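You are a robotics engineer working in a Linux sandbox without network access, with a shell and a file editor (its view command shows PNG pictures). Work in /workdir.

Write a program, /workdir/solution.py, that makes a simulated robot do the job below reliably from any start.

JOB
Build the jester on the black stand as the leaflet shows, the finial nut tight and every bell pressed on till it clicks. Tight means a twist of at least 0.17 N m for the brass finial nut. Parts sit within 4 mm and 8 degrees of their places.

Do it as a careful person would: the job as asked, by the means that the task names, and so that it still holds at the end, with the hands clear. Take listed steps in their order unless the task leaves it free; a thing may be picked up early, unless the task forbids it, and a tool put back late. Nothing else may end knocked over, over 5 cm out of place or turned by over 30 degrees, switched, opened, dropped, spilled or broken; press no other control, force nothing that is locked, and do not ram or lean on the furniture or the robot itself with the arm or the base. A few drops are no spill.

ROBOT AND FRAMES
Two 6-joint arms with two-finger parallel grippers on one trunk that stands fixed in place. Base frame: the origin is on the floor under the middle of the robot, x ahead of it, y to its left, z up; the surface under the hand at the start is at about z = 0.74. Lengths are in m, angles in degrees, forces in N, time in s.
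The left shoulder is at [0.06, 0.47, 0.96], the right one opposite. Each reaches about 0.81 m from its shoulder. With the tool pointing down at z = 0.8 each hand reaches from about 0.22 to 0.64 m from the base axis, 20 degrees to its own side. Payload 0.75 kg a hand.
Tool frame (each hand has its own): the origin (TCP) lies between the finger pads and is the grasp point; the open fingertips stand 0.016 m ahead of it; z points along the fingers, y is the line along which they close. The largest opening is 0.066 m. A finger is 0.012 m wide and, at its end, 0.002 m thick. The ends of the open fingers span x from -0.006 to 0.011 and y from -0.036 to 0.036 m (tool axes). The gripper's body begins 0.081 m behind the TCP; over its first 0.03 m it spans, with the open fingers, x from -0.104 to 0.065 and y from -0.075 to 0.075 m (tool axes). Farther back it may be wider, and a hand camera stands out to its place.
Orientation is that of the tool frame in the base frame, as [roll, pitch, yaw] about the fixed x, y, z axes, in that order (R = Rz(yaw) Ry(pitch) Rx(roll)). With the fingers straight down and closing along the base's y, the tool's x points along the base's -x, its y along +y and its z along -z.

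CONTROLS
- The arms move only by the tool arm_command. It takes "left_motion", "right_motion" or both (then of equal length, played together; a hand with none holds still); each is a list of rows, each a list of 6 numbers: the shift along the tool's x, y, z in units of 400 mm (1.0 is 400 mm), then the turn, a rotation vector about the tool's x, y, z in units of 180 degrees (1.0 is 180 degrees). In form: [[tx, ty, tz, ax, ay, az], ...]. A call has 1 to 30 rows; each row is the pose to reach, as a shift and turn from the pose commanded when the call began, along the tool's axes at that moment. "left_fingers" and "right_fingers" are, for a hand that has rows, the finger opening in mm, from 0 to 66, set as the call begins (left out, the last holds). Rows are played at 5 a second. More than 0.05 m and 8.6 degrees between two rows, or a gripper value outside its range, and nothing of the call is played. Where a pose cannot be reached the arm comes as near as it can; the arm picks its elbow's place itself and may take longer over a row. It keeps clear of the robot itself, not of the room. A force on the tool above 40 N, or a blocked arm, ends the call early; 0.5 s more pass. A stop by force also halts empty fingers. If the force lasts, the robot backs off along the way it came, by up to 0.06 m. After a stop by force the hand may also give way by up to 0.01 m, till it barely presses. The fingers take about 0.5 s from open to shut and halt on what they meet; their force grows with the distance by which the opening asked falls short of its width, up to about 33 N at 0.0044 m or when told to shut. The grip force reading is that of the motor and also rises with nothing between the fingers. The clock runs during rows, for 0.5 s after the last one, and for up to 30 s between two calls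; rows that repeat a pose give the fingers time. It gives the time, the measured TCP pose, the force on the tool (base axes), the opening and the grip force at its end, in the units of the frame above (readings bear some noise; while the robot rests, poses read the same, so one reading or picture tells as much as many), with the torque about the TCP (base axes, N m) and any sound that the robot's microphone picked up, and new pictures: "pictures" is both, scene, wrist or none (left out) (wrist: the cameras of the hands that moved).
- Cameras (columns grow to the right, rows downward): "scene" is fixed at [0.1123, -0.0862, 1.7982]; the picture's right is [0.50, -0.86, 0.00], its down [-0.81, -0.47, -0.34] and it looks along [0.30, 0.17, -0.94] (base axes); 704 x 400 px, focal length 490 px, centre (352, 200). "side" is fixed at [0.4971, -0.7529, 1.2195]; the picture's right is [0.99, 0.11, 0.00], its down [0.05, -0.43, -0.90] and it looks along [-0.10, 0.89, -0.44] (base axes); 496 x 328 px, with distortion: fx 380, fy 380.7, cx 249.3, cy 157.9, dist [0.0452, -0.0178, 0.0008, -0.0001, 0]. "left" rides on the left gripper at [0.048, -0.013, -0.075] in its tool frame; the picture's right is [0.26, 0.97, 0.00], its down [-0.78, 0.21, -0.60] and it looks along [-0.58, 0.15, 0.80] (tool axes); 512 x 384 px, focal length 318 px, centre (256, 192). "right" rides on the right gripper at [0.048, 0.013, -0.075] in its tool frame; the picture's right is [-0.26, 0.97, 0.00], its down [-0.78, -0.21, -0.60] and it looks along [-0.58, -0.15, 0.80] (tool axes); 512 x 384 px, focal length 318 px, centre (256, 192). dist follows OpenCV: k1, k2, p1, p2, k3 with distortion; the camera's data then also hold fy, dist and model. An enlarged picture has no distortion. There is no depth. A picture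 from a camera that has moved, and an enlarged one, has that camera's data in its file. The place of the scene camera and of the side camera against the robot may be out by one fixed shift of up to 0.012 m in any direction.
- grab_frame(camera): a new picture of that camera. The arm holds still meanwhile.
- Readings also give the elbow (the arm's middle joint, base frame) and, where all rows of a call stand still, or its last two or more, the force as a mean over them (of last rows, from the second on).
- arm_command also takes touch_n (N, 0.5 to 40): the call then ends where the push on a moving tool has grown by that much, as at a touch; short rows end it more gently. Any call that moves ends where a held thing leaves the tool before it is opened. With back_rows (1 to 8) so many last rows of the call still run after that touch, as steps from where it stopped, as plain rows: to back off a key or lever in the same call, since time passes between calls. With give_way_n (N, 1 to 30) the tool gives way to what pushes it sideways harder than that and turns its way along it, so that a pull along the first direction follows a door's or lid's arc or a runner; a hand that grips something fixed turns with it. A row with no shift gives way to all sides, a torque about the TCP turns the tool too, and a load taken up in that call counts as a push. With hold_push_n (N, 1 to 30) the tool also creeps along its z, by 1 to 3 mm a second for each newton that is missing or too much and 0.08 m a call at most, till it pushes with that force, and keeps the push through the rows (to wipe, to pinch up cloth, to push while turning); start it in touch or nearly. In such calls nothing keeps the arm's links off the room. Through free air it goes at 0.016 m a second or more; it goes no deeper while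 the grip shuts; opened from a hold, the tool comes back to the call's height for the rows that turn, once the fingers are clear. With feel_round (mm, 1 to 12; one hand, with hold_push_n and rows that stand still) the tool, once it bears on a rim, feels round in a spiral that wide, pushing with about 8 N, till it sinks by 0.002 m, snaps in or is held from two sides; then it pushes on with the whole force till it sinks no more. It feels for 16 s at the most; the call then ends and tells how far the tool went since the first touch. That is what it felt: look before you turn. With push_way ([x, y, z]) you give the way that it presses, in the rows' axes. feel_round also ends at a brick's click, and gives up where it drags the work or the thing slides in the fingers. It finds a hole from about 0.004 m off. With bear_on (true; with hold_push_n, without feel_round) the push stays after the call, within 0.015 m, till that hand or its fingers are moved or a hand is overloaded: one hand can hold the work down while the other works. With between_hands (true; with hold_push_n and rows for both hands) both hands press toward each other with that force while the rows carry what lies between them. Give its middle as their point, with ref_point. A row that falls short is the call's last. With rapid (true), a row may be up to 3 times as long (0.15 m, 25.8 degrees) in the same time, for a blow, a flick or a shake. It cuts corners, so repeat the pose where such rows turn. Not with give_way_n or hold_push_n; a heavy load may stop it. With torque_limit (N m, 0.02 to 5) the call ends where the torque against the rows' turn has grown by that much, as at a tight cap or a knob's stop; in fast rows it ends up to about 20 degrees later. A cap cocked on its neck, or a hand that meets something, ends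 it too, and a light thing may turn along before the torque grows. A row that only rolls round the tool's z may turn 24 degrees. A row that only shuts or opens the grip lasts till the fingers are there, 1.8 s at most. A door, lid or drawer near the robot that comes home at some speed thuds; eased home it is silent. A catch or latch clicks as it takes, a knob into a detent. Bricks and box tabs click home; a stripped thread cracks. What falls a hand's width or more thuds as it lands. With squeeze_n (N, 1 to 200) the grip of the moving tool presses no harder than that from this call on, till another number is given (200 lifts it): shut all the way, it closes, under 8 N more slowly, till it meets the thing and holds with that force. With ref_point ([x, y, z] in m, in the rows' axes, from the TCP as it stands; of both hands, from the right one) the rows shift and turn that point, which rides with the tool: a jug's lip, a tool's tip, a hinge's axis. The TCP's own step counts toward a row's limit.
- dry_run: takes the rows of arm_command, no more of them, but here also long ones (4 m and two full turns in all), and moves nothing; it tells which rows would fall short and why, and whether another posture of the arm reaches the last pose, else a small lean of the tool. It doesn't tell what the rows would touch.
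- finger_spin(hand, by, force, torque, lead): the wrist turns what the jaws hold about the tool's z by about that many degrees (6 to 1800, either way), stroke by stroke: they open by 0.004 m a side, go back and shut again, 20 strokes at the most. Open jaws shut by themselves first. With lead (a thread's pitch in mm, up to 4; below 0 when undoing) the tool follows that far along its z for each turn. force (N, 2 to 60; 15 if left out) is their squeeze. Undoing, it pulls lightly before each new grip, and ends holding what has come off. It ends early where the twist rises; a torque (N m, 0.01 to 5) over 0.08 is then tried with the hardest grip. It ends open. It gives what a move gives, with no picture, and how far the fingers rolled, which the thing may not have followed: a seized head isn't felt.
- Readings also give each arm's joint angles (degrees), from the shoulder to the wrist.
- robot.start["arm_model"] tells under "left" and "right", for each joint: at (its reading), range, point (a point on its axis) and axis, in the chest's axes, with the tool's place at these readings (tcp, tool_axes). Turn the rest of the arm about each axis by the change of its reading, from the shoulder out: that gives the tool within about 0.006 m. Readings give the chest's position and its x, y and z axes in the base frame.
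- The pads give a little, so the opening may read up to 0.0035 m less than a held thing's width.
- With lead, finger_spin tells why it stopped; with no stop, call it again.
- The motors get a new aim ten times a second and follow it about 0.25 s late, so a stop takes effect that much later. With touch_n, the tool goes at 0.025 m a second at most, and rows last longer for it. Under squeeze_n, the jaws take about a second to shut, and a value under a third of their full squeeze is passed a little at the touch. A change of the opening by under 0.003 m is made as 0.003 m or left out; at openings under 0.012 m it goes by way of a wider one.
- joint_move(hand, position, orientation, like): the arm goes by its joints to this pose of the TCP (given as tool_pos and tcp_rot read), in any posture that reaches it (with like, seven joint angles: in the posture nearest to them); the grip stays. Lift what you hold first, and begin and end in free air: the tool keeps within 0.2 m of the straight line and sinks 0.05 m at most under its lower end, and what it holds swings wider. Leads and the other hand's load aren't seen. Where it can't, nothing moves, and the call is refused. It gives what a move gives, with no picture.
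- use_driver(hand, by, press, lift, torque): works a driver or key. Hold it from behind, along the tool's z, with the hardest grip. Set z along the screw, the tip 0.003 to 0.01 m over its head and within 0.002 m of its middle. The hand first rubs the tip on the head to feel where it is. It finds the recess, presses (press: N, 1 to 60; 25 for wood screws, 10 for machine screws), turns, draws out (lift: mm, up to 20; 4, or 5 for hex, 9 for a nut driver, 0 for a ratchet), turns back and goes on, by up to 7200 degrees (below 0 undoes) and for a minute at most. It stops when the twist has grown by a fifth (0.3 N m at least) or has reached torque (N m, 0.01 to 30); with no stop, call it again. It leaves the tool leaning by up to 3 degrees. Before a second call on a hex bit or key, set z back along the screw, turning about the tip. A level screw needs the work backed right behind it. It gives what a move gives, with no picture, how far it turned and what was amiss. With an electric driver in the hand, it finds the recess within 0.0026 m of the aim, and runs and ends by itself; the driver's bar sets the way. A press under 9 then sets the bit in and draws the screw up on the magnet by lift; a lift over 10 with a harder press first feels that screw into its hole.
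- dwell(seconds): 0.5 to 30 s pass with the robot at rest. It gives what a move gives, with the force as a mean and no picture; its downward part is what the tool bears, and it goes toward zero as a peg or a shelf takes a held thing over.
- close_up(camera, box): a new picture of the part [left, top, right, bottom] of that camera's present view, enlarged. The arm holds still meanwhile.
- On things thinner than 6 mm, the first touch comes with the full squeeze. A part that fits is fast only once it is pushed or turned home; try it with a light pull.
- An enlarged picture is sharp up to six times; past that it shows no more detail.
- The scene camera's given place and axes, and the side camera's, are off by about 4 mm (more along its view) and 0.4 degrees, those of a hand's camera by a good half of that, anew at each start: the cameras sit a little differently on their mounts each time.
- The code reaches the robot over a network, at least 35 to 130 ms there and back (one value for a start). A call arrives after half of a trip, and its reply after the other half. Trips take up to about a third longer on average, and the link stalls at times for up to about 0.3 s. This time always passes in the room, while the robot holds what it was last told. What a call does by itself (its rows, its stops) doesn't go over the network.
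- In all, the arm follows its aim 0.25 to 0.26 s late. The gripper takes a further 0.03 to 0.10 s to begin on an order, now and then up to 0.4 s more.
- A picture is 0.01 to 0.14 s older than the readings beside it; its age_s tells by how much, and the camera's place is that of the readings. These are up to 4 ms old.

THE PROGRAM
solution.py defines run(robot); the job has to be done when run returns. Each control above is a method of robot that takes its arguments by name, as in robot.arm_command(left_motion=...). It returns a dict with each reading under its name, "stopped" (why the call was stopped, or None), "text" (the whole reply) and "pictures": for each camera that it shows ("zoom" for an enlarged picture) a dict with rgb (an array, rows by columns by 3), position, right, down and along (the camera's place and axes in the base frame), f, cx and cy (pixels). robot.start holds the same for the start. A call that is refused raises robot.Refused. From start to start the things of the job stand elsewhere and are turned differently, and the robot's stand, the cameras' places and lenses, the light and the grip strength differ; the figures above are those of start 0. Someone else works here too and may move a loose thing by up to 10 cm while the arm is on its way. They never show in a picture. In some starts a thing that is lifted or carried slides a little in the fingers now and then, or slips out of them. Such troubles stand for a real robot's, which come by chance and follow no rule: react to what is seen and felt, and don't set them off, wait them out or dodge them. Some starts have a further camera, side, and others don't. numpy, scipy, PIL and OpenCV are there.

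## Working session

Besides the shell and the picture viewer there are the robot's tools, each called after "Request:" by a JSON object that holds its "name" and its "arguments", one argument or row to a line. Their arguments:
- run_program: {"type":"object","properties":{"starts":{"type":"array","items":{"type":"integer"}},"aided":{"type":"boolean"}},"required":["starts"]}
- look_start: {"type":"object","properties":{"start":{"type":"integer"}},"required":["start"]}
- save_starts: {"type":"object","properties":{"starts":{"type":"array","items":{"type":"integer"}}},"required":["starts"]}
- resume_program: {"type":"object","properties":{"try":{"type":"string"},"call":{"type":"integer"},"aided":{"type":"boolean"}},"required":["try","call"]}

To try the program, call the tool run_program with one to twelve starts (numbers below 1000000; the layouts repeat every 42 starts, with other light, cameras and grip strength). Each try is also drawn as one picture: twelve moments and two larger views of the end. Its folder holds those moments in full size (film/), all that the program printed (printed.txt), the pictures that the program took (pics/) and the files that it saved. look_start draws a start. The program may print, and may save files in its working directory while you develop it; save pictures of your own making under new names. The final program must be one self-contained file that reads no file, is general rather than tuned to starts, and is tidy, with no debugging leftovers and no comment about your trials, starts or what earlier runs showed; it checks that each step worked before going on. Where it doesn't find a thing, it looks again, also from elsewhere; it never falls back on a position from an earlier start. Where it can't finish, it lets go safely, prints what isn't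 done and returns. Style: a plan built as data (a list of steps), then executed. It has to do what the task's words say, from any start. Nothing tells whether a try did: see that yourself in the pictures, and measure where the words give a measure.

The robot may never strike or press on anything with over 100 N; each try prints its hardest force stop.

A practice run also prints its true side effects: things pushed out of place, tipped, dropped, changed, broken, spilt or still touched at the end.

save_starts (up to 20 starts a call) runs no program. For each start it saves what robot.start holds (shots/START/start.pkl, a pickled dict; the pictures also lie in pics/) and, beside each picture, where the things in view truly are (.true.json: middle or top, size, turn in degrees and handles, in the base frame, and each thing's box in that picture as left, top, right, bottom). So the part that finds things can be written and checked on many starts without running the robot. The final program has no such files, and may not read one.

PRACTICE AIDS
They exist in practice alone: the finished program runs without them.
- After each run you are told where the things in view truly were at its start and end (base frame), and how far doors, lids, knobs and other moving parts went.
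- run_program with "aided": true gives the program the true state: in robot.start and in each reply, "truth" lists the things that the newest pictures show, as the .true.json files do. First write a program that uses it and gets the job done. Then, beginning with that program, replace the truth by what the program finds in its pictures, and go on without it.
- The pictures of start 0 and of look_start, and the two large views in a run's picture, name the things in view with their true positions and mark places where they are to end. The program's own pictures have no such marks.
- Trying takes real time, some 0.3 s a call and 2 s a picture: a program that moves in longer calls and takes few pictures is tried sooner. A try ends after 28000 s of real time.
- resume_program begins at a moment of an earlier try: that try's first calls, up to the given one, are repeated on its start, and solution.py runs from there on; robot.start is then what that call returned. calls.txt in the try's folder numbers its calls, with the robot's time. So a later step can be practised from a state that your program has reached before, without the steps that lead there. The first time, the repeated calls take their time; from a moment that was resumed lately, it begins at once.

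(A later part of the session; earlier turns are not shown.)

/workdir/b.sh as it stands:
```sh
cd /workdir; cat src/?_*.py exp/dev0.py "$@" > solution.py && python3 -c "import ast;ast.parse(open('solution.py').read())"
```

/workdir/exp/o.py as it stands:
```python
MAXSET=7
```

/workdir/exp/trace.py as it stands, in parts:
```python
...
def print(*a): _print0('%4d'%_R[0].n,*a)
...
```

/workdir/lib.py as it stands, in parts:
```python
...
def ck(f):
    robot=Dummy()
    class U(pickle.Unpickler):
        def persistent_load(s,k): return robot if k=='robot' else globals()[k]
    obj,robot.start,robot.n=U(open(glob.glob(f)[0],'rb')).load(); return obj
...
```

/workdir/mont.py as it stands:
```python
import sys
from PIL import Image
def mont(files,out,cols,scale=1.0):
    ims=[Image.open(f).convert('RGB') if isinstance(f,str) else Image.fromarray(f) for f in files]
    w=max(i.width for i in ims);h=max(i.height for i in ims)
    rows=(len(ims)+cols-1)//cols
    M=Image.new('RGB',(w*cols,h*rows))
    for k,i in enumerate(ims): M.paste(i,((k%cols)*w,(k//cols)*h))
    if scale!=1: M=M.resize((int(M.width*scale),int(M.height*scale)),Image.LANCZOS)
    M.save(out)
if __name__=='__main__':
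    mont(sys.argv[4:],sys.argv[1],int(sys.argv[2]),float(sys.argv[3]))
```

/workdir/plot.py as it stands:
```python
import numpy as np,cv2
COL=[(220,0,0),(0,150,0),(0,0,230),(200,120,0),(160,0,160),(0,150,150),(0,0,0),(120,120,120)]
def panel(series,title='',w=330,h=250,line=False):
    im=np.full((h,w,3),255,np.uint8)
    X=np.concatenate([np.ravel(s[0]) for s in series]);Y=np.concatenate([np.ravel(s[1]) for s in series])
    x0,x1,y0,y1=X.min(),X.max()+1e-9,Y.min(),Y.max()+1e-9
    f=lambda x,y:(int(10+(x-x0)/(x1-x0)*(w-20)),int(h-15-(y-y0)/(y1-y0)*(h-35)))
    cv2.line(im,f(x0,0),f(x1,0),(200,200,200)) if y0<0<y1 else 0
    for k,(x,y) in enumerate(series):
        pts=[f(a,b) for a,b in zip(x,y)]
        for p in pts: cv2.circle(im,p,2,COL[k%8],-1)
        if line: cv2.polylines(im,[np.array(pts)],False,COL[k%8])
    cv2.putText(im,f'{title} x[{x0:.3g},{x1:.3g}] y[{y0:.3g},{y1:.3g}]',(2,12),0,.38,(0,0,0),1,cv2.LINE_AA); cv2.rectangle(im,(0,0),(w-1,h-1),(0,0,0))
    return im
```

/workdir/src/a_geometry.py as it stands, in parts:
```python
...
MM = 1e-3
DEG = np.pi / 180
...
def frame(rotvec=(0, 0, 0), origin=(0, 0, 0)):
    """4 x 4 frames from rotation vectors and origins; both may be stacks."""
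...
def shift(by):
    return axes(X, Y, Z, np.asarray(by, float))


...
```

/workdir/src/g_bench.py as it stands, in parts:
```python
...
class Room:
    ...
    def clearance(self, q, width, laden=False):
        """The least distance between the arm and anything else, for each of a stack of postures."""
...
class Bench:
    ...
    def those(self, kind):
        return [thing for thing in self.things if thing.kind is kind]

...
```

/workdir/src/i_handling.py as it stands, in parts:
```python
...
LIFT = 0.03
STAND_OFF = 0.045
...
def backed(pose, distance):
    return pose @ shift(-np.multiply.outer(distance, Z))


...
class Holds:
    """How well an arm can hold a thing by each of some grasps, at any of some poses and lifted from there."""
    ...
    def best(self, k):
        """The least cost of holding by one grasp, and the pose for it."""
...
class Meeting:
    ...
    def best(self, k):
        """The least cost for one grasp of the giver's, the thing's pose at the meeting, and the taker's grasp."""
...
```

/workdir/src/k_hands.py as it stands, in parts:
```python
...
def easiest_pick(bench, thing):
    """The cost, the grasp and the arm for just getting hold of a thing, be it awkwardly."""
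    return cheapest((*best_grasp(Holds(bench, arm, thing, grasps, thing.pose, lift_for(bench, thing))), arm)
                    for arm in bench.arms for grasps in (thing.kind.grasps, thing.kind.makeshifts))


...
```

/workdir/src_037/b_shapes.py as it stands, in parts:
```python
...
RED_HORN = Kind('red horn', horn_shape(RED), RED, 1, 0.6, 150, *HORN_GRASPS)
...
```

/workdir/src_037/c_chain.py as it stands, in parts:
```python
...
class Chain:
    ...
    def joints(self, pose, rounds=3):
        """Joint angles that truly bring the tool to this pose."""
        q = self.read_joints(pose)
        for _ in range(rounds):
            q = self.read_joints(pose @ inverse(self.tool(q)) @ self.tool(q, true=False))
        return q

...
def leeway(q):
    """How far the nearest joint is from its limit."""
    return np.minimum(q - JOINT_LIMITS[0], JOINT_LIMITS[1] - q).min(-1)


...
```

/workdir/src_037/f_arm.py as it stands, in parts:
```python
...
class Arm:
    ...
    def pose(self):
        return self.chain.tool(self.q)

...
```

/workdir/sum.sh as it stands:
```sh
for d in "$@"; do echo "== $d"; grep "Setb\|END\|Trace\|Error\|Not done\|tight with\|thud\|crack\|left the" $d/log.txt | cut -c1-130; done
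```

View /workdir/v/a.png

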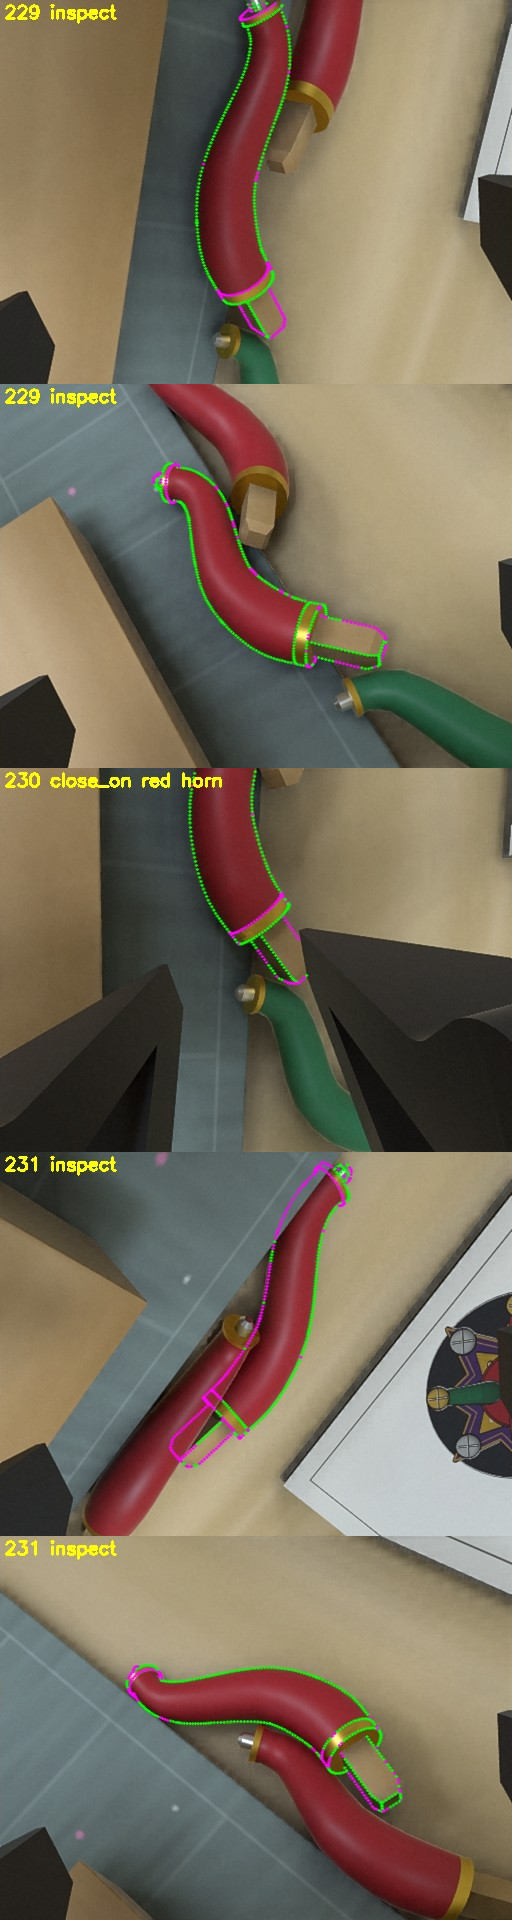

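```bash
cd /workdir && cat > q10.py <<'EOF'
from lib import *
f=sorted(glob.glob('runs/036_start2/ck_*.pkl'))[-1]
B=ck(f); B.setbacks=0; B.dice=np.random.default_rng(0)
a=B.arms[1]; c=a.chain
t=min((t for t in B.those(RED_HORN) if not t.host),key=lambda t:norm(t.middle-[.685,-.06,.75]))
print(easiest_pick(B,t)[0])
G=t.kind.makeshifts
H=Holds(B,a,t,G,t.pose,LIFT)
print((H.costs<np.inf).sum())
for k in np.argsort(H.costs+G.cost)[:20]:
    if H.costs[k]==np.inf: break
    T=t.pose@G.frame[k]; q=c.joints(np.r_[backed(T,np.array([0,.01,.025,STAND_OFF])),[shift(LIFT*Z)@T]])
    print('%.1f %.1f'%(H.costs[k],G.cost[k]),q[0]/DEG,leeway(q)/DEG,H.room.clearance(q,G.opening[k])/MM,H.best(k)[0])
EOF
python3 q10.py
```

```text
inf
32
1.7 2.4 [ 28.47  67.55  46.7   23.87  20.15 -71.36] [-0.55  2.33  2.84  1.1   3.19] [-6.52 -6.06  0.31 13.66 13.25] inf
1.5 3.0 [ 29.51  67.25  47.19  13.41  18.56 -39.41] [-0.25  2.63  0.89 -1.16  3.48] [-6.49 -5.75  0.18 13.4  13.18] inf
2.2 3.0 [ 28.76  68.71  42.75  17.12  25.3  -85.95] [-1.71  1.33  5.4   5.73  1.96] [-7.77 -7.25  0.62 14.93 12.83] inf
2.2 3.0 [28.14 68.72 43.09 18.28 25.13 92.51] [-1.72  1.3   5.35  5.68  1.97] [-6.67 -6.62 -1.94 12.23 10.1 ] inf
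2.0 3.3 [ 25.76  68.59  46.21  47.32  23.45 -65.64] [-1.59  1.25  5.09  6.69  2.28] [-6.02 -7.51 -5.66  6.21  7.72] inf
1.6 4.2 [ 28.44  66.8   47.91  24.45  19.74 -71.98] [0.2  3.01 2.59 0.93 3.9 ] [-6.98 -7.36  1.83 14.89 14.95] inf
1.7 4.2 [ 26.46  68.2   46.29  40.29  22.2  -30.91] [-1.2   1.66  5.54  4.64  2.61] [-7.42 -6.5  -4.04  8.81  9.57] inf
2.7 3.3 [  25.25   69.87   42.75   44.21   28.35 -112.89] [-2.87  0.09  4.03  8.72  0.99] [-7.5  -6.4  -6.9   6.14  6.64] inf
1.8 4.2 [ 27.91  66.65  48.95  26.49  19.14 105.61] [0.35 3.11 2.15 0.59 4.1 ] [-7.55 -6.86 -0.53 12.35 12.48] inf
1.6 4.6 [ 33.77  67.44  46.79 -28.9   21.17  -3.12] [-0.44  2.41  4.18  2.67  3.29] [-6.88 -6.63  1.64 10.11 14.86] inf
1.4 4.8 [ 29.49  66.5   48.39  13.77  18.11 -39.79] [ 0.5   2.53  0.6  -1.38  4.19] [-6.6  -6.83  1.82 14.35 14.89] inf
2.0 4.8 [ 29.15  66.07  50.21  15.65  16.84 138.08] [ 0.93  1.35 -0.48 -2.35  4.67] [-6.89 -7.11 -6.27  4.55  4.03] inf
2.2 4.6 [ 33.95  66.38  51.26 -44.41  17.33 149.39] [ 0.62  2.36  1.32 -0.5   4.46] [-7.14 -6.39 -6.9  -2.56 -0.88] inf
2.0 4.8 [ 28.73  67.92  44.04  17.47  24.84 -86.35] [-0.92  2.05  6.04  5.53  2.71] [-6.8  -6.19  2.54 16.68 14.55] inf
2.1 4.8 [28.1  67.93 44.36 18.65 24.69 92.09] [-0.93  2.01  5.98  5.49  2.71] [-7.19 -7.39 -0.07 14.   11.83] inf
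1.5 5.4 [ 33.48  65.87  52.7  -44.4   13.45  33.13] [-0.55 -1.55 -2.59 -3.31  1.08] [-7.34 -6.85 -5.87  2.85  5.27] inf
1.9 5.1 [ 25.69  67.85  47.43  48.21  23.18 -66.64] [-0.85  1.92  5.69  6.63  2.97] [-7.02 -6.33 -4.88  7.76  9.24] inf
3.0 4.0 [ 30.89  69.14  40.2   -3.03  29.55 135.2 ] [-2.14  1.    5.16  9.67  1.42] [-6.26 -0.26 10.97 19.26 22.09] inf
1.8 5.3 [ 28.56  68.31  43.94  18.21  23.24 -16.65] [-1.31  1.69  5.61  3.69  2.37] [-5.92 -3.84  6.17 20.13 18.71] inf
1.5 5.6 [28.54 66.7  48.04 18.79 19.43 64.29] [0.3  3.11 2.1  0.28 4.  ] [-5.67 -7.23 -4.36  8.96  8.21] inf
```

```bash
cd /workdir && echo "MAXSET=12" > exp/o.py && sh b.sh exp/trace.py exp/o.py
```

```text
(no output)
```

Request:
{"name": "run_program", "arguments": {
  "starts": [43,7,12,13,15,44,17,18,19,11,3,9],
  "aided": true
}}

```text
start 43: the program ran to its end; ended at 4248 s after 2242 calls; force stops 0; side effects: none; picture: runs/038_start43/film.png
truly, at the start (base frame, m): black jester stand middle [0.499, -0.028, 0.827], turned -167.0 degrees; purple ruff middle [0.548, 0.216, 0.757], turned 84.0 degrees; yellow frill middle [0.437, 0.401, 0.754], turned 81.0 degrees; masked jester head middle [0.323, 0.238, 0.777], turned 26.0 degrees; harlequin crown middle [0.38, 0.125, 0.76], turned -70.0 degrees; red horn middle [0.502, -0.1, 0.766], turned 149.0 degrees; green horn middle [0.631, -0.18, 0.761], turned 168.0 degrees; red horn middle [0.632, -0.136, 0.754], turned 102.0 degrees; green horn middle [0.663, -0.386, 0.747], turned 32.0 degrees; brass finial nut middle [0.312, 0.16, 0.762], turned -29.0 degrees; silver bell middle [0.335, 0.025, 0.76], turned 13.0 degrees; gold bell middle [0.399, -0.138, 0.759], turned -133.0 degrees; silver bell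 middle [0.326, -0.335, 0.76], turned -171.0 degrees; gold bell middle [0.321, -0.226, 0.759], turned 180.0 degrees; silver bell middle [0.446, -0.235, 0.76], turned -3.0 degrees; gold bell middle [0.468, -0.435, 0.748], turned -83.0 degrees
truly, at the end (base frame, m): black jester stand middle [0.497, -0.033, 0.827], turned -165.0 degrees; purple ruff middle [0.497, -0.033, 0.795], turned 104.0 degrees; yellow frill middle [0.497, -0.033, 0.809], turned -76.0 degrees; masked jester head middle [0.497, -0.033, 0.844], turned -77.0 degrees; harlequin crown middle [0.497, -0.033, 0.883], turned -78.0 degrees; red horn middle [0.488, 0.007, 0.917], turned 102.0 degrees; green horn middle [0.457, -0.041, 0.917], turned -168.0 degrees; red horn middle [0.506, -0.073, 0.917], turned -78.0 degrees; green horn middle [0.537, -0.024, 0.917], turned 12.0 degrees; brass finial nut middle [0.497, -0.033, 0.907], turned -73.0 degrees; silver bell middle [0.468, -0.082, 0.802], turned 16.0 degrees; gold bell middle [0.559, -0.019, 0.963], turned -31.0 degrees; silver bell middle [0.526, 0.017, 0.802], turned -136.0 degrees; gold bell middle [0.511, -0.095, 0.963], turned 147.0 degrees; silver bell middle [0.448, -0.004, 0.802], turned 61.0 degrees; gold bell middle [0.678, -0.033, 0.749], turned 178.0 degrees

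start 7: the program ran to its end; ended at 3269 s after 1806 calls; force stops 0; side effects: none; picture: runs/038_start7/film.png
truly, at the start (base frame, m): black jester stand middle [0.456, 0.098, 0.827], turned -46.0 degrees; purple ruff middle [0.506, 0.313, 0.757], turned -46.0 degrees; yellow frill middle [0.426, 0.488, 0.755], turned -81.0 degrees; masked jester head middle [0.359, 0.325, 0.777], turned -46.0 degrees; harlequin crown middle [0.368, 0.234, 0.76], turned -71.0 degrees; red horn middle [0.522, -0.068, 0.796], turned -1.0 degrees; green horn middle [0.576, -0.039, 0.756], turned -52.0 degrees; red horn middle [0.592, 0.028, 0.753], turned 68.0 degrees; green horn middle [0.573, -0.163, 0.756], turned -48.0 degrees; brass finial nut middle [0.332, 0.491, 0.762], turned 100.0 degrees; silver bell middle [0.496, -0.357, 0.749], turned 91.0 degrees; gold bell middle [0.416, -0.217, 0.759], turned -69.0 degrees; silver bell middle [0.308, -0.072, 0.76], turned 3.0 degrees; gold bell middle [0.337, -0.023, 0.759], turned -89.0 degrees; silver bell middle [0.298, -0.153, 0.76], turned 83.0 degrees; gold bell middle [0.313, 0.063, 0.759], turned 103.0 degrees
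truly, at the end (base frame, m): black jester stand middle [0.449, 0.097, 0.827], turned -46.0 degrees; purple ruff middle [0.45, 0.097, 0.795], turned -136.0 degrees; yellow frill middle [0.449, 0.097, 0.809], turned -47.0 degrees; masked jester head middle [0.449, 0.097, 0.844], turned -49.0 degrees; harlequin crown middle [0.449, 0.097, 0.883], turned -49.0 degrees; red horn middle [0.476, 0.067, 0.916], turned -49.0 degrees; green horn middle [0.418, 0.071, 0.917], turned -139.0 degrees; red horn middle [0.422, 0.128, 0.916], turned 131.0 degrees; green horn middle [0.48, 0.124, 0.916], turned 41.0 degrees; brass finial nut middle [0.449, 0.097, 0.907], turned 46.0 degrees; gold bell middle [0.497, 0.139, 0.963], turned -34.0 degrees; silver bell middle [0.45, 0.154, 0.802], turned -1.0 degrees; gold bell middle [0.408, 0.145, 0.963], turned -63.0 degrees; silver bell middle [0.393, 0.098, 0.802], turned -108.0 degrees; gold bell middle [0.401, 0.056, 0.963], turned 102.0 degrees; silver bell middle [0.507, 0.096, 0.802], turned 66.0 degrees

start 12: the program ran to its end; ended at 2939 s after 1588 calls; force stops 0; side effects: none; picture: runs/038_start12/film.png
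truly, at the start (base frame, m): black jester stand middle [0.46, 0.092, 0.827], turned -47.0 degrees; purple ruff middle [0.524, 0.279, 0.757], turned 170.0 degrees; yellow frill middle [0.433, 0.505, 0.754], turned 117.0 degrees; masked jester head middle [0.366, 0.319, 0.777], turned -47.0 degrees; harlequin crown middle [0.374, 0.229, 0.76], turned -72.0 degrees; red horn middle [0.589, -0.149, 0.756], turned 167.0 degrees; green horn middle [0.612, -0.308, 0.747], turned -39.0 degrees; red horn middle [0.583, -0.036, 0.756], turned 153.0 degrees; green horn middle [0.542, -0.266, 0.772], turned 77.0 degrees; brass finial nut middle [0.328, 0.494, 0.762], turned -170.0 degrees; silver bell middle [0.294, 0.092, 0.76], turned 38.0 degrees; gold bell middle [0.296, -0.095, 0.759], turned 168.0 degrees; silver bell middle [0.427, -0.171, 0.76], turned 62.0 degrees; gold bell middle [0.412, -0.075, 0.759], turned -89.0 degrees; silver bell middle [0.332, -0.018, 0.76], turned 56.0 degrees; gold bell middle [0.294, -0.213, 0.759], turned -47.0 degrees
truly, at the end (base frame, m): black jester stand middle [0.458, 0.093, 0.827], turned -48.0 degrees; purple ruff middle [0.458, 0.093, 0.795], turned 132.0 degrees; yellow frill middle [0.458, 0.093, 0.809], turned -50.0 degrees; masked jester head middle [0.458, 0.093, 0.844], turned -51.0 degrees; harlequin crown middle [0.458, 0.093, 0.883], turned -51.0 degrees; red horn middle [0.484, 0.061, 0.916], turned -51.0 degrees; green horn middle [0.426, 0.067, 0.916], turned -141.0 degrees; red horn middle [0.433, 0.125, 0.916], turned 129.0 degrees; green horn middle [0.49, 0.119, 0.917], turned 39.0 degrees; brass finial nut middle [0.458, 0.093, 0.907], turned 77.0 degrees; silver bell middle [0.455, 0.036, 0.802],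 turned 9.0 degrees; gold bell middle [0.409, 0.053, 0.963], turned -155.0 degrees; silver bell middle [0.462, 0.15, 0.802], turned 87.0 degrees; gold bell middle [0.419, 0.142, 0.963], turned -82.0 degrees; silver bell middle [0.401, 0.096, 0.802], turned 83.0 degrees; gold bell middle [0.498, 0.043, 0.963], turned 22.0 degrees

start 13: the program ran to its end; ended at 3004 s after 1636 calls; force stops 0; side effects: none; picture: runs/038_start13/film.png
truly, at the start (base frame, m): black jester stand middle [0.385, 0.071, 0.827], turned 14.0 degrees; purple ruff middle [0.516, 0.299, 0.757], turned -45.0 degrees; yellow frill middle [0.338, 0.47, 0.755], turned -172.0 degrees; masked jester head middle [0.337, 0.33, 0.777], turned 96.0 degrees; harlequin crown middle [0.38, 0.218, 0.76], turned -70.0 degrees; red horn middle [0.519, -0.316, 0.751], turned 20.0 degrees; green horn middle [0.548, 0.072, 0.756], turned -167.0 degrees; red horn middle [0.681, -0.139, 0.747], turned 57.0 degrees; green horn middle [0.502, 0.037, 0.756], turned 93.0 degrees; brass finial nut middle [0.363, 0.389, 0.762], turned 93.0 degrees; silver bell middle [0.306, -0.229, 0.76], turned -55.0 degrees; gold bell middle [0.349, -0.296, 0.759], turned -162.0 degrees; silver bell middle [0.313, -0.279, 0.76], turned -22.0 degrees; gold bell middle [0.39, -0.22, 0.759], turned 55.0 degrees; silver bell middle [0.336, -0.128, 0.76], turned 63.0 degrees; gold bell middle [0.446, -0.059, 0.759], turned 5.0 degrees
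truly, at the end (base frame, m): black jester stand middle [0.383, 0.071, 0.827], turned 13.0 degrees; purple ruff middle [0.384, 0.071, 0.795], turned -167.0 degrees; yellow frill middle [0.383, 0.071, 0.809], turned -168.0 degrees; masked jester head middle [0.383, 0.071, 0.844], turned 101.0 degrees; harlequin crown middle [0.384, 0.071, 0.883], turned -79.0 degrees; red horn middle [0.392, 0.031, 0.916], turned -79.0 degrees; green horn middle [0.343, 0.063, 0.917], turned -169.0 degrees; red horn middle [0.376, 0.111, 0.917], turned 101.0 degrees; green horn middle [0.424, 0.079, 0.917], turned 11.0 degrees; brass finial nut middle [0.383, 0.071, 0.907], turned 55.0 degrees; silver bell middle [0.353, 0.023, 0.802], turned -49.0 degrees; gold bell middle [0.396, 0.009, 0.963], turned 146.0 degrees; silver bell middle [0.432, 0.041, 0.802], turned -92.0 degrees; gold bell middle [0.446, 0.083, 0.963], turned -5.0 degrees; silver bell middle [0.335, 0.101, 0.802], turned -16.0 degrees; gold bell middle [0.373, 0.134, 0.963], turned 76.0 degrees

start 15: the program ran to its end; ended at 3181 s after 1645 calls; force stops 0; side effects: none; picture: runs/038_start15/film.png
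truly, at the start (base frame, m): black jester stand middle [0.456, 0.084, 0.827], turned -45.0 degrees; purple ruff middle [0.555, 0.282, 0.757], turned 90.0 degrees; yellow frill middle [0.381, 0.475, 0.755], turned -107.0 degrees; masked jester head middle [0.43, 0.337, 0.777], turned 125.0 degrees; harlequin crown middle [0.366, 0.219, 0.76], turned -70.0 degrees; red horn middle [0.651, -0.133, 0.747], turned 9.0 degrees; green horn middle [0.565, -0.311, 0.752], turned 97.0 degrees; red horn middle [0.574, -0.075, 0.756], turned 165.0 degrees; green horn middle [0.546, -0.299, 0.772], turned 12.0 degrees; brass finial nut middle [0.295, 0.202, 0.762], turned 58.0 degrees; silver bell middle [0.307, 0.085, 0.76], turned -17.0 degrees; gold bell middle [0.291, -0.11, 0.759], turned -138.0 degrees; silver bell middle [0.407, -0.058, 0.76], turned 127.0 degrees; gold bell middle [0.294, 0.015, 0.759], turned 89.0 degrees; silver bell middle [0.352, -0.059, 0.76], turned 171.0 degrees; gold bell middle [0.438, -0.303, 0.759], turned -63.0 degrees
truly, at the end (base frame, m): black jester stand middle [0.45, 0.085, 0.827], turned -50.0 degrees; purple ruff middle [0.451, 0.085, 0.795], turned 40.0 degrees; yellow frill middle [0.45, 0.084, 0.809], turned 129.0 degrees; masked jester head middle [0.45, 0.084, 0.844], turned 128.0 degrees; harlequin crown middle [0.45, 0.084, 0.883], turned -52.0 degrees; red horn middle [0.426, 0.117, 0.917], turned 127.0 degrees; green horn middle [0.418, 0.06, 0.917], turned -142.0 degrees; red horn middle [0.476, 0.052, 0.917], turned -52.0 degrees; green horn middle [0.483, 0.11, 0.917], turned 38.0 degrees; brass finial nut middle [0.45, 0.085, 0.907], turned 53.0 degrees; silver bell middle [0.446, 0.028, 0.802], turned -51.0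 degrees; gold bell middle [0.5, 0.123, 0.963], turned -107.0 degrees; silver bell middle [0.394, 0.089, 0.802], turned 176.0 degrees; gold bell middle [0.4, 0.046, 0.963], turned 100.0 degrees; silver bell middle [0.456, 0.141, 0.802], turned 159.0 degrees; gold bell middle [0.413, 0.135, 0.963], turned -53.0 degrees

start 44: the program ran to its end; ended at 1517 s after 622 calls; force stops 0; side effects: none; picture: runs/038_start44/film.png
truly, at the start (base frame, m): black jester stand middle [0.52, 0.08, 0.827], turned -45.0 degrees; purple ruff middle [0.555, 0.302, 0.757], turned 171.0 degrees; yellow frill middle [0.484, 0.481, 0.755], turned -55.0 degrees; masked jester head middle [0.422, 0.353, 0.777], turned -178.0 degrees; harlequin crown middle [0.431, 0.215, 0.76], turned -70.0 degrees; red horn middle [0.669, -0.055, 0.754], turned 141.0 degrees; green horn middle [0.694, -0.179, 0.751], turned 82.0 degrees; red horn middle [0.66, -0.105, 0.756], turned 42.0 degrees; green horn middle [0.565, -0.415, 0.747], turned -121.0 degrees; brass finial nut middle [0.337, 0.491, 0.757], turned 28.0 degrees; silver bell middle [0.361, 0.051, 0.76], turned 48.0 degrees; gold bell middle [0.462, -0.298, 0.759], turned 2.0 degrees; silver bell middle [0.405, -0.1, 0.76], turned 52.0 degrees; gold bell middle [0.405, -0.282, 0.759], turned 112.0 degrees; silver bell middle [0.47, -0.054, 0.76], turned 141.0 degrees; gold bell middle [0.365, -0.254, 0.759], turned -80.0 degrees
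truly, at the end (base frame, m): black jester stand middle [0.524, 0.095, 0.827], turned -46.0 degrees; purple ruff middle [0.328, 0.105, 0.754], turned -154.0 degrees; yellow frill middle [0.484, 0.482, 0.755], turned -55.0 degrees; masked jester head middle [0.422, 0.353, 0.777], turned -178.0 degrees; harlequin crown middle [0.431, 0.215, 0.76], turned -70.0 degrees; red horn middle [0.668, -0.055, 0.754], turned 141.0 degrees; green horn middle [0.694, -0.178, 0.751], turned 82.0 degrees; red horn middle [0.659, -0.105, 0.756], turned 42.0 degrees; green horn middle [0.565, -0.415, 0.747], turned -121.0 degrees; brass finial nut middle [0.337, 0.491, 0.757], turned 28.0 degrees; silver bell middle [0.38, 0.086, 0.771], turned 79.0 degrees; gold bell middle [0.462, -0.298, 0.759], turned 2.0 degrees; silver bell middle [0.404, -0.099, 0.76], turned 52.0 degrees; gold bell middle [0.404, -0.281, 0.759], turned 112.0 degrees; silver bell middle [0.47, -0.054, 0.76], turned 141.0 degrees; gold bell middle [0.364, -0.254, 0.759], turned -80.0 degrees

start 17: the program ran to its end; ended at 3078 s after 1407 calls; force stops 0; side effects: none; picture: runs/038_start17/film.png
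truly, at the start (base frame, m): black jester stand middle [0.513, 0.042, 0.827], turned -45.0 degrees; purple ruff middle [0.559, 0.257, 0.757], turned -45.0 degrees; yellow frill middle [0.481, 0.376, 0.755], turned -80.0 degrees; masked jester head middle [0.357, 0.269, 0.777], turned -57.0 degrees; harlequin crown middle [0.373, 0.385, 0.76], turned -150.0 degrees; red horn middle [0.59, -0.083, 0.756], turned -133.0 degrees; green horn middle [0.562, -0.382, 0.748], turned -161.0 degrees; red horn middle [0.666, -0.234, 0.753], turned 138.0 degrees; green horn middle [0.619, -0.273, 0.771], turned -167.0 degrees; brass finial nut middle [0.439, 0.274, 0.762], turned -155.0 degrees; silver bell middle [0.347, -0.063, 0.76], turned 145.0 degrees; gold bell middle [0.341, -0.01, 0.759], turned 65.0 degrees; silver bell middle [0.479, -0.418, 0.749], turned 16.0 degrees; gold bell middle [0.414, -0.095, 0.759], turned -49.0 degrees; silver bell middle [0.429, -0.236, 0.76], turned -94.0 degrees; gold bell middle [0.368, -0.124, 0.759], turned -65.0 degrees
truly, at the end (base frame, m): black jester stand middle [0.471, 0.035, 0.827], turned -80.0 degrees; purple ruff middle [0.472, 0.035, 0.795], turned -170.0 degrees; yellow frill middle [0.471, 0.036, 0.809], turned -81.0 degrees; masked jester head middle [0.471, 0.036, 0.844], turned -172.0 degrees; harlequin crown middle [0.471, 0.035, 0.883], turned -82.0 degrees; red horn middle [0.59, -0.083, 0.756], turned -133.0 degrees; green horn middle [0.562, -0.382, 0.748], turned -161.0 degrees; red horn middle [0.665, -0.234, 0.753], turned 140.0 degrees; green horn middle [0.619, -0.273, 0.771], turned -168.0 degrees; brass finial nut middle [0.471, 0.035, 0.907], turned -132.0 degrees; silver bell middle [0.425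, 0.068, 0.802], turned 145.0 degrees; gold bell middle [0.341, -0.01, 0.759], turned 65.0 degrees; silver bell middle [0.518, 0.002, 0.802], turned 11.0 degrees; gold bell middle [0.414, -0.095, 0.759], turned -49.0 degrees; silver bell middle [0.439, -0.011, 0.802], turned -170.0 degrees; gold bell middle [0.367, -0.123, 0.759], turned -65.0 degrees

start 18: the program ran to its end; ended at 3372 s after 1827 calls; force stops 0; side effects: none; picture: runs/038_start18/film.png
truly, at the start (base frame, m): black jester stand middle [0.446, -0.002, 0.827], turned 49.0 degrees; purple ruff middle [0.509, 0.229, 0.757], turned -46.0 degrees; yellow frill middle [0.486, 0.403, 0.755], turned 15.0 degrees; masked jester head middle [0.362, 0.241, 0.777], turned -46.0 degrees; harlequin crown middle [0.371, 0.151, 0.76], turned -71.0 degrees; red horn middle [0.613, 0.013, 0.751], turned -1.0 degrees; green horn middle [0.585, -0.345, 0.756], turned -58.0 degrees; red horn middle [0.513, -0.386, 0.756], turned -142.0 degrees; green horn middle [0.579, -0.228, 0.756], turned -39.0 degrees; brass finial nut middle [0.307, 0.355, 0.762], turned -125.0 degrees; silver bell middle [0.354, -0.216, 0.76], turned -30.0 degrees; gold bell middle [0.301, -0.041, 0.759], turned -165.0 degrees; silver bell middle [0.356, -0.304, 0.76], turned -20.0 degrees; gold bell middle [0.411, -0.2, 0.759], turned -68.0 degrees; silver bell middle [0.319, -0.083, 0.76], turned -145.0 degrees; gold bell middle [0.285, -0.369, 0.759], turned -25.0 degrees
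truly, at the end (base frame, m): black jester stand middle [0.443, -0.009, 0.827], turned 47.0 degrees; purple ruff middle [0.443, -0.009, 0.795], turned -133.0 degrees; yellow frill middle [0.443, -0.009, 0.809], turned 46.0 degrees; masked jester head middle [0.443, -0.009, 0.844], turned -135.0 degrees; harlequin crown middle [0.443, -0.009, 0.883], turned -45.0 degrees; red horn middle [0.414, -0.038, 0.917], turned -135.0 degrees; green horn middle [0.414, 0.02, 0.917], turned 135.0 degrees; red horn middle [0.471, 0.02, 0.917], turned 45.0 degrees; green horn middle [0.472, -0.038, 0.917], turned -45.0 degrees; brass finial nut middle [0.443, -0.009, 0.907], turned -66.0 degrees; silver bell middle [0.5, -0.007, 0.802], turned -89.0 degrees; gold bell middle [0.399, -0.054, 0.963], turned -180.0 degrees; silver bell middle [0.441, 0.048, 0.802], turned -129.0 degrees; gold bell middle [0.487, -0.054, 0.963], turned -126.0 degrees; silver bell middle [0.445, -0.066, 0.802], turned -147.0 degrees; gold bell middle [0.487, 0.036, 0.963], turned -91.0 degrees

start 19: the program ran to its end; ended at 3107 s after 1674 calls; force stops 0; side effects: none; picture: runs/038_start19/film.png
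truly, at the start (base frame, m): black jester stand middle [0.431, 0.095, 0.827], turned 175.0 degrees; purple ruff middle [0.563, 0.298, 0.757], turned -17.0 degrees; yellow frill middle [0.42, 0.496, 0.755], turned -96.0 degrees; masked jester head middle [0.416, 0.333, 0.777], turned -148.0 degrees; harlequin crown middle [0.32, 0.216, 0.76], turned 0.0 degrees; red horn middle [0.562, 0.149, 0.756], turned 155.0 degrees; green horn middle [0.576, -0.258, 0.756], turned -52.0 degrees; red horn middle [0.54, 0.079, 0.756], turned 0.0 degrees; green horn middle [0.621, -0.065, 0.758], turned 146.0 degrees; brass finial nut middle [0.333, 0.475, 0.762], turned -38.0 degrees; silver bell middle [0.404, -0.019, 0.76], turned -151.0 degrees; gold bell middle [0.444, -0.286, 0.759], turned -141.0 degrees; silver bell middle [0.389, -0.294, 0.76], turned -109.0 degrees; gold bell middle [0.483, -0.012, 0.759], turned -18.0 degrees; silver bell middle [0.383, -0.255, 0.76], turned 136.0 degrees; gold bell middle [0.351, -0.321, 0.75], turned 65.0 degrees
truly, at the end (base frame, m): black jester stand middle [0.431, 0.096, 0.827], turned 175.0 degrees; purple ruff middle [0.431, 0.095, 0.795], turned -96.0 degrees; yellow frill middle [0.431, 0.096, 0.809], turned -95.0 degrees; masked jester head middle [0.431, 0.096, 0.844], turned -97.0 degrees; harlequin crown middle [0.431, 0.096, 0.883], turned -7.0 degrees; red horn middle [0.39, 0.1, 0.916], turned 173.0 degrees; green horn middle [0.426, 0.055, 0.916], turned -97.0 degrees; red horn middle [0.471, 0.091, 0.916], turned -7.0 degrees; green horn middle [0.436, 0.136, 0.916], turned 83.0 degrees; brass finial nut middle [0.431, 0.096, 0.907], turned -91.0 degrees; silver bell middle [0.395, 0.14, 0.802], turned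 -156.0 degrees; gold bell middle [0.423, 0.033, 0.963], turned -171.0 degrees; silver bell middle [0.475, 0.131, 0.802], turned -110.0 degrees; gold bell middle [0.368, 0.103, 0.963], turned -51.0 degrees; silver bell middle [0.387, 0.06, 0.802], turned -155.0 degrees; gold bell middle [0.494, 0.088, 0.963], turned -176.0 degrees

start 11: the program ran to its end; ended at 3395 s after 1772 calls; force stops 0; side effects: none; picture: runs/038_start11/film.png
truly, at the start (base frame, m): black jester stand middle [0.465, 0.087, 0.827], turned -47.0 degrees; purple ruff middle [0.529, 0.266, 0.757], turned -101.0 degrees; yellow frill middle [0.398, 0.469, 0.755], turned 9.0 degrees; masked jester head middle [0.318, 0.335, 0.777], turned 39.0 degrees; harlequin crown middle [0.379, 0.224, 0.76], turned -72.0 degrees; red horn middle [0.63, -0.099, 0.754], turned -85.0 degrees; green horn middle [0.631, -0.142, 0.748], turned 84.0 degrees; red horn middle [0.528, -0.137, 0.796], turned -2.0 degrees; green horn middle [0.605, -0.289, 0.751], turned 25.0 degrees; brass finial nut middle [0.304, 0.422, 0.762], turned 19.0 degrees; silver bell middle [0.295, 0.137, 0.76], turned 36.0 degrees; gold bell middle [0.301, -0.264, 0.759], turned 40.0 degrees; silver bell middle [0.299, -0.097, 0.76], turned 99.0 degrees; gold bell middle [0.311, -0.21, 0.759], turned -127.0 degrees; silver bell middle [0.301, -0.147, 0.76], turned -162.0 degrees; gold bell middle [0.329, -0.028, 0.759], turned 143.0 degrees
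truly, at the end (base frame, m): black jester stand middle [0.457, 0.089, 0.827], turned -56.0 degrees; purple ruff middle [0.458, 0.089, 0.795], turned -146.0 degrees; yellow frill middle [0.458, 0.089, 0.809], turned -147.0 degrees; masked jester head middle [0.458, 0.089, 0.844], turned 32.0 degrees; harlequin crown middle [0.458, 0.089, 0.883], turned -58.0 degrees; red horn middle [0.492, 0.111, 0.917], turned 32.0 degrees; green horn middle [0.435, 0.123, 0.917], turned 123.0 degrees; red horn middle [0.423, 0.067, 0.917], turned -148.0 degrees; green horn middle [0.48, 0.055, 0.917], turned -58.0 degrees; brass finial nut middle [0.457, 0.089, 0.907], turned -102.0 degrees; silver bell middle [0.469, 0.145, 0.802], turned 4.0 degrees; gold bell middle [0.492, 0.036, 0.963], turned 151.0 degrees; silver bell middle [0.402, 0.1, 0.802], turned 121.0 degrees; gold bell middle [0.511, 0.123, 0.963], turned -71.0 degrees; silver bell middle [0.447, 0.033, 0.802], turned -101.0 degrees; gold bell middle [0.423, 0.142, 0.963], turned 165.0 degrees

start 3: the program ran to its end; ended at 3049 s after 1604 calls; force stops 0; side effects: none; picture: runs/038_start3/film.png
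truly, at the start (base frame, m): black jester stand middle [0.419, 0.081, 0.827], turned -22.0 degrees; purple ruff middle [0.537, 0.295, 0.757], turned -126.0 degrees; yellow frill middle [0.35, 0.488, 0.755], turned -148.0 degrees; masked jester head middle [0.328, 0.31, 0.777], turned -19.0 degrees; harlequin crown middle [0.322, 0.225, 0.76], turned 176.0 degrees; red horn middle [0.513, -0.301, 0.752], turned -119.0 degrees; green horn middle [0.59, -0.295, 0.752], turned -52.0 degrees; red horn middle [0.586, -0.026, 0.756], turned -145.0 degrees; green horn middle [0.589, -0.097, 0.756], turned 23.0 degrees; brass finial nut middle [0.426, 0.295, 0.762], turned 96.0 degrees; silver bell middle [0.378, -0.035, 0.76], turned -79.0 degrees; gold bell middle [0.438, -0.259, 0.759], turned 37.0 degrees; silver bell middle [0.424, -0.034, 0.76], turned -8.0 degrees; gold bell middle [0.34, -0.336, 0.748], turned 0.0 degrees; silver bell middle [0.324, -0.088, 0.76], turned 106.0 degrees; gold bell middle [0.297, 0.039, 0.759], turned -172.0 degrees
truly, at the end (base frame, m): black jester stand middle [0.417, 0.082, 0.827], turned -25.0 degrees; purple ruff middle [0.417, 0.082, 0.795], turned -115.0 degrees; yellow frill middle [0.418, 0.082, 0.809], turned -116.0 degrees; masked jester head middle [0.417, 0.082, 0.844], turned -26.0 degrees; harlequin crown middle [0.417, 0.082, 0.883], turned -117.0 degrees; red horn middle [0.454, 0.063, 0.917], turned -27.0 degrees; green horn middle [0.399, 0.046, 0.917], turned -117.0 degrees; red horn middle [0.381, 0.101, 0.917], turned 153.0 degrees; green horn middle [0.436, 0.118, 0.917], turned 63.0 degrees; brass finial nut middle [0.417, 0.082, 0.907], turned 67.0 degrees; silver bell middle [0.364, 0.062, 0.802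], turned -69.0 degrees; gold bell middle [0.388, 0.026, 0.963], turned 37.0 degrees; silver bell middle [0.398, 0.135, 0.802], turned -24.0 degrees; gold bell middle [0.361, 0.111, 0.963], turned -71.0 degrees; silver bell middle [0.471, 0.101, 0.802], turned 82.0 degrees; gold bell middle [0.447, 0.138, 0.963], turned -158.0 degrees

start 9: the program ran to its end; ended at 3158 s after 1692 calls; force stops 0; side effects: none; picture: runs/038_start9/film.png
truly, at the start (base frame, m): black jester stand middle [0.487, 0.063, 0.827], turned 172.0 degrees; purple ruff middle [0.513, 0.222, 0.757], turned 4.0 degrees; yellow frill middle [0.467, 0.474, 0.755], turned -111.0 degrees; masked jester head middle [0.329, 0.31, 0.777], turned 67.0 degrees; harlequin crown middle [0.313, 0.164, 0.76], turned 162.0 degrees; red horn middle [0.585, -0.167, 0.756], turned -60.0 degrees; green horn middle [0.581, -0.095, 0.756], turned -48.0 degrees; red horn middle [0.497, -0.373, 0.747], turned -151.0 degrees; green horn middle [0.582, -0.276, 0.756], turned 130.0 degrees; brass finial nut middle [0.365, 0.47, 0.762], turned -90.0 degrees; silver bell middle [0.294, -0.139, 0.76], turned -47.0 degrees; gold bell middle [0.298, -0.256, 0.759], turned 33.0 degrees; silver bell middle [0.285, -0.056, 0.76], turned 9.0 degrees; gold bell middle [0.354, -0.217, 0.759], turned 54.0 degrees; silver bell middle [0.422, -0.149, 0.76], turned -127.0 degrees; gold bell middle [0.324, -0.322, 0.759], turned -57.0 degrees
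truly, at the end (base frame, m): black jester stand middle [0.48, 0.065, 0.827], turned 169.0 degrees; purple ruff middle [0.48, 0.065, 0.795], turned -12.0 degrees; yellow frill middle [0.48, 0.065, 0.809], turned 78.0 degrees; masked jester head middle [0.48, 0.065, 0.844], turned -12.0 degrees; harlequin crown middle [0.48, 0.065, 0.883], turned 169.0 degrees; red horn middle [0.44, 0.073, 0.917], turned 169.0 degrees; green horn middle [0.488, 0.105, 0.916], turned 79.0 degrees; red horn middle [0.52, 0.057, 0.917], turned -11.0 degrees; green horn middle [0.472, 0.025, 0.916], turned -101.0 degrees; brass finial nut middle [0.48, 0.065, 0.907], turned -45.0 degrees; silver bell middle [0.511, 0.017, 0.802], turned -132.0 degrees; gold bell middle [0.468, 0.003, 0.963], turned -61.0 degrees; silver bell middle [0.528, 0.096, 0.802], turned 3.0 degrees; gold bell middle [0.492, 0.127, 0.963], turned 94.0 degrees; silver bell middle [0.432, 0.033, 0.802], turned -71.0 degrees; gold bell middle [0.542, 0.052, 0.963], turned -149.0 degrees
```

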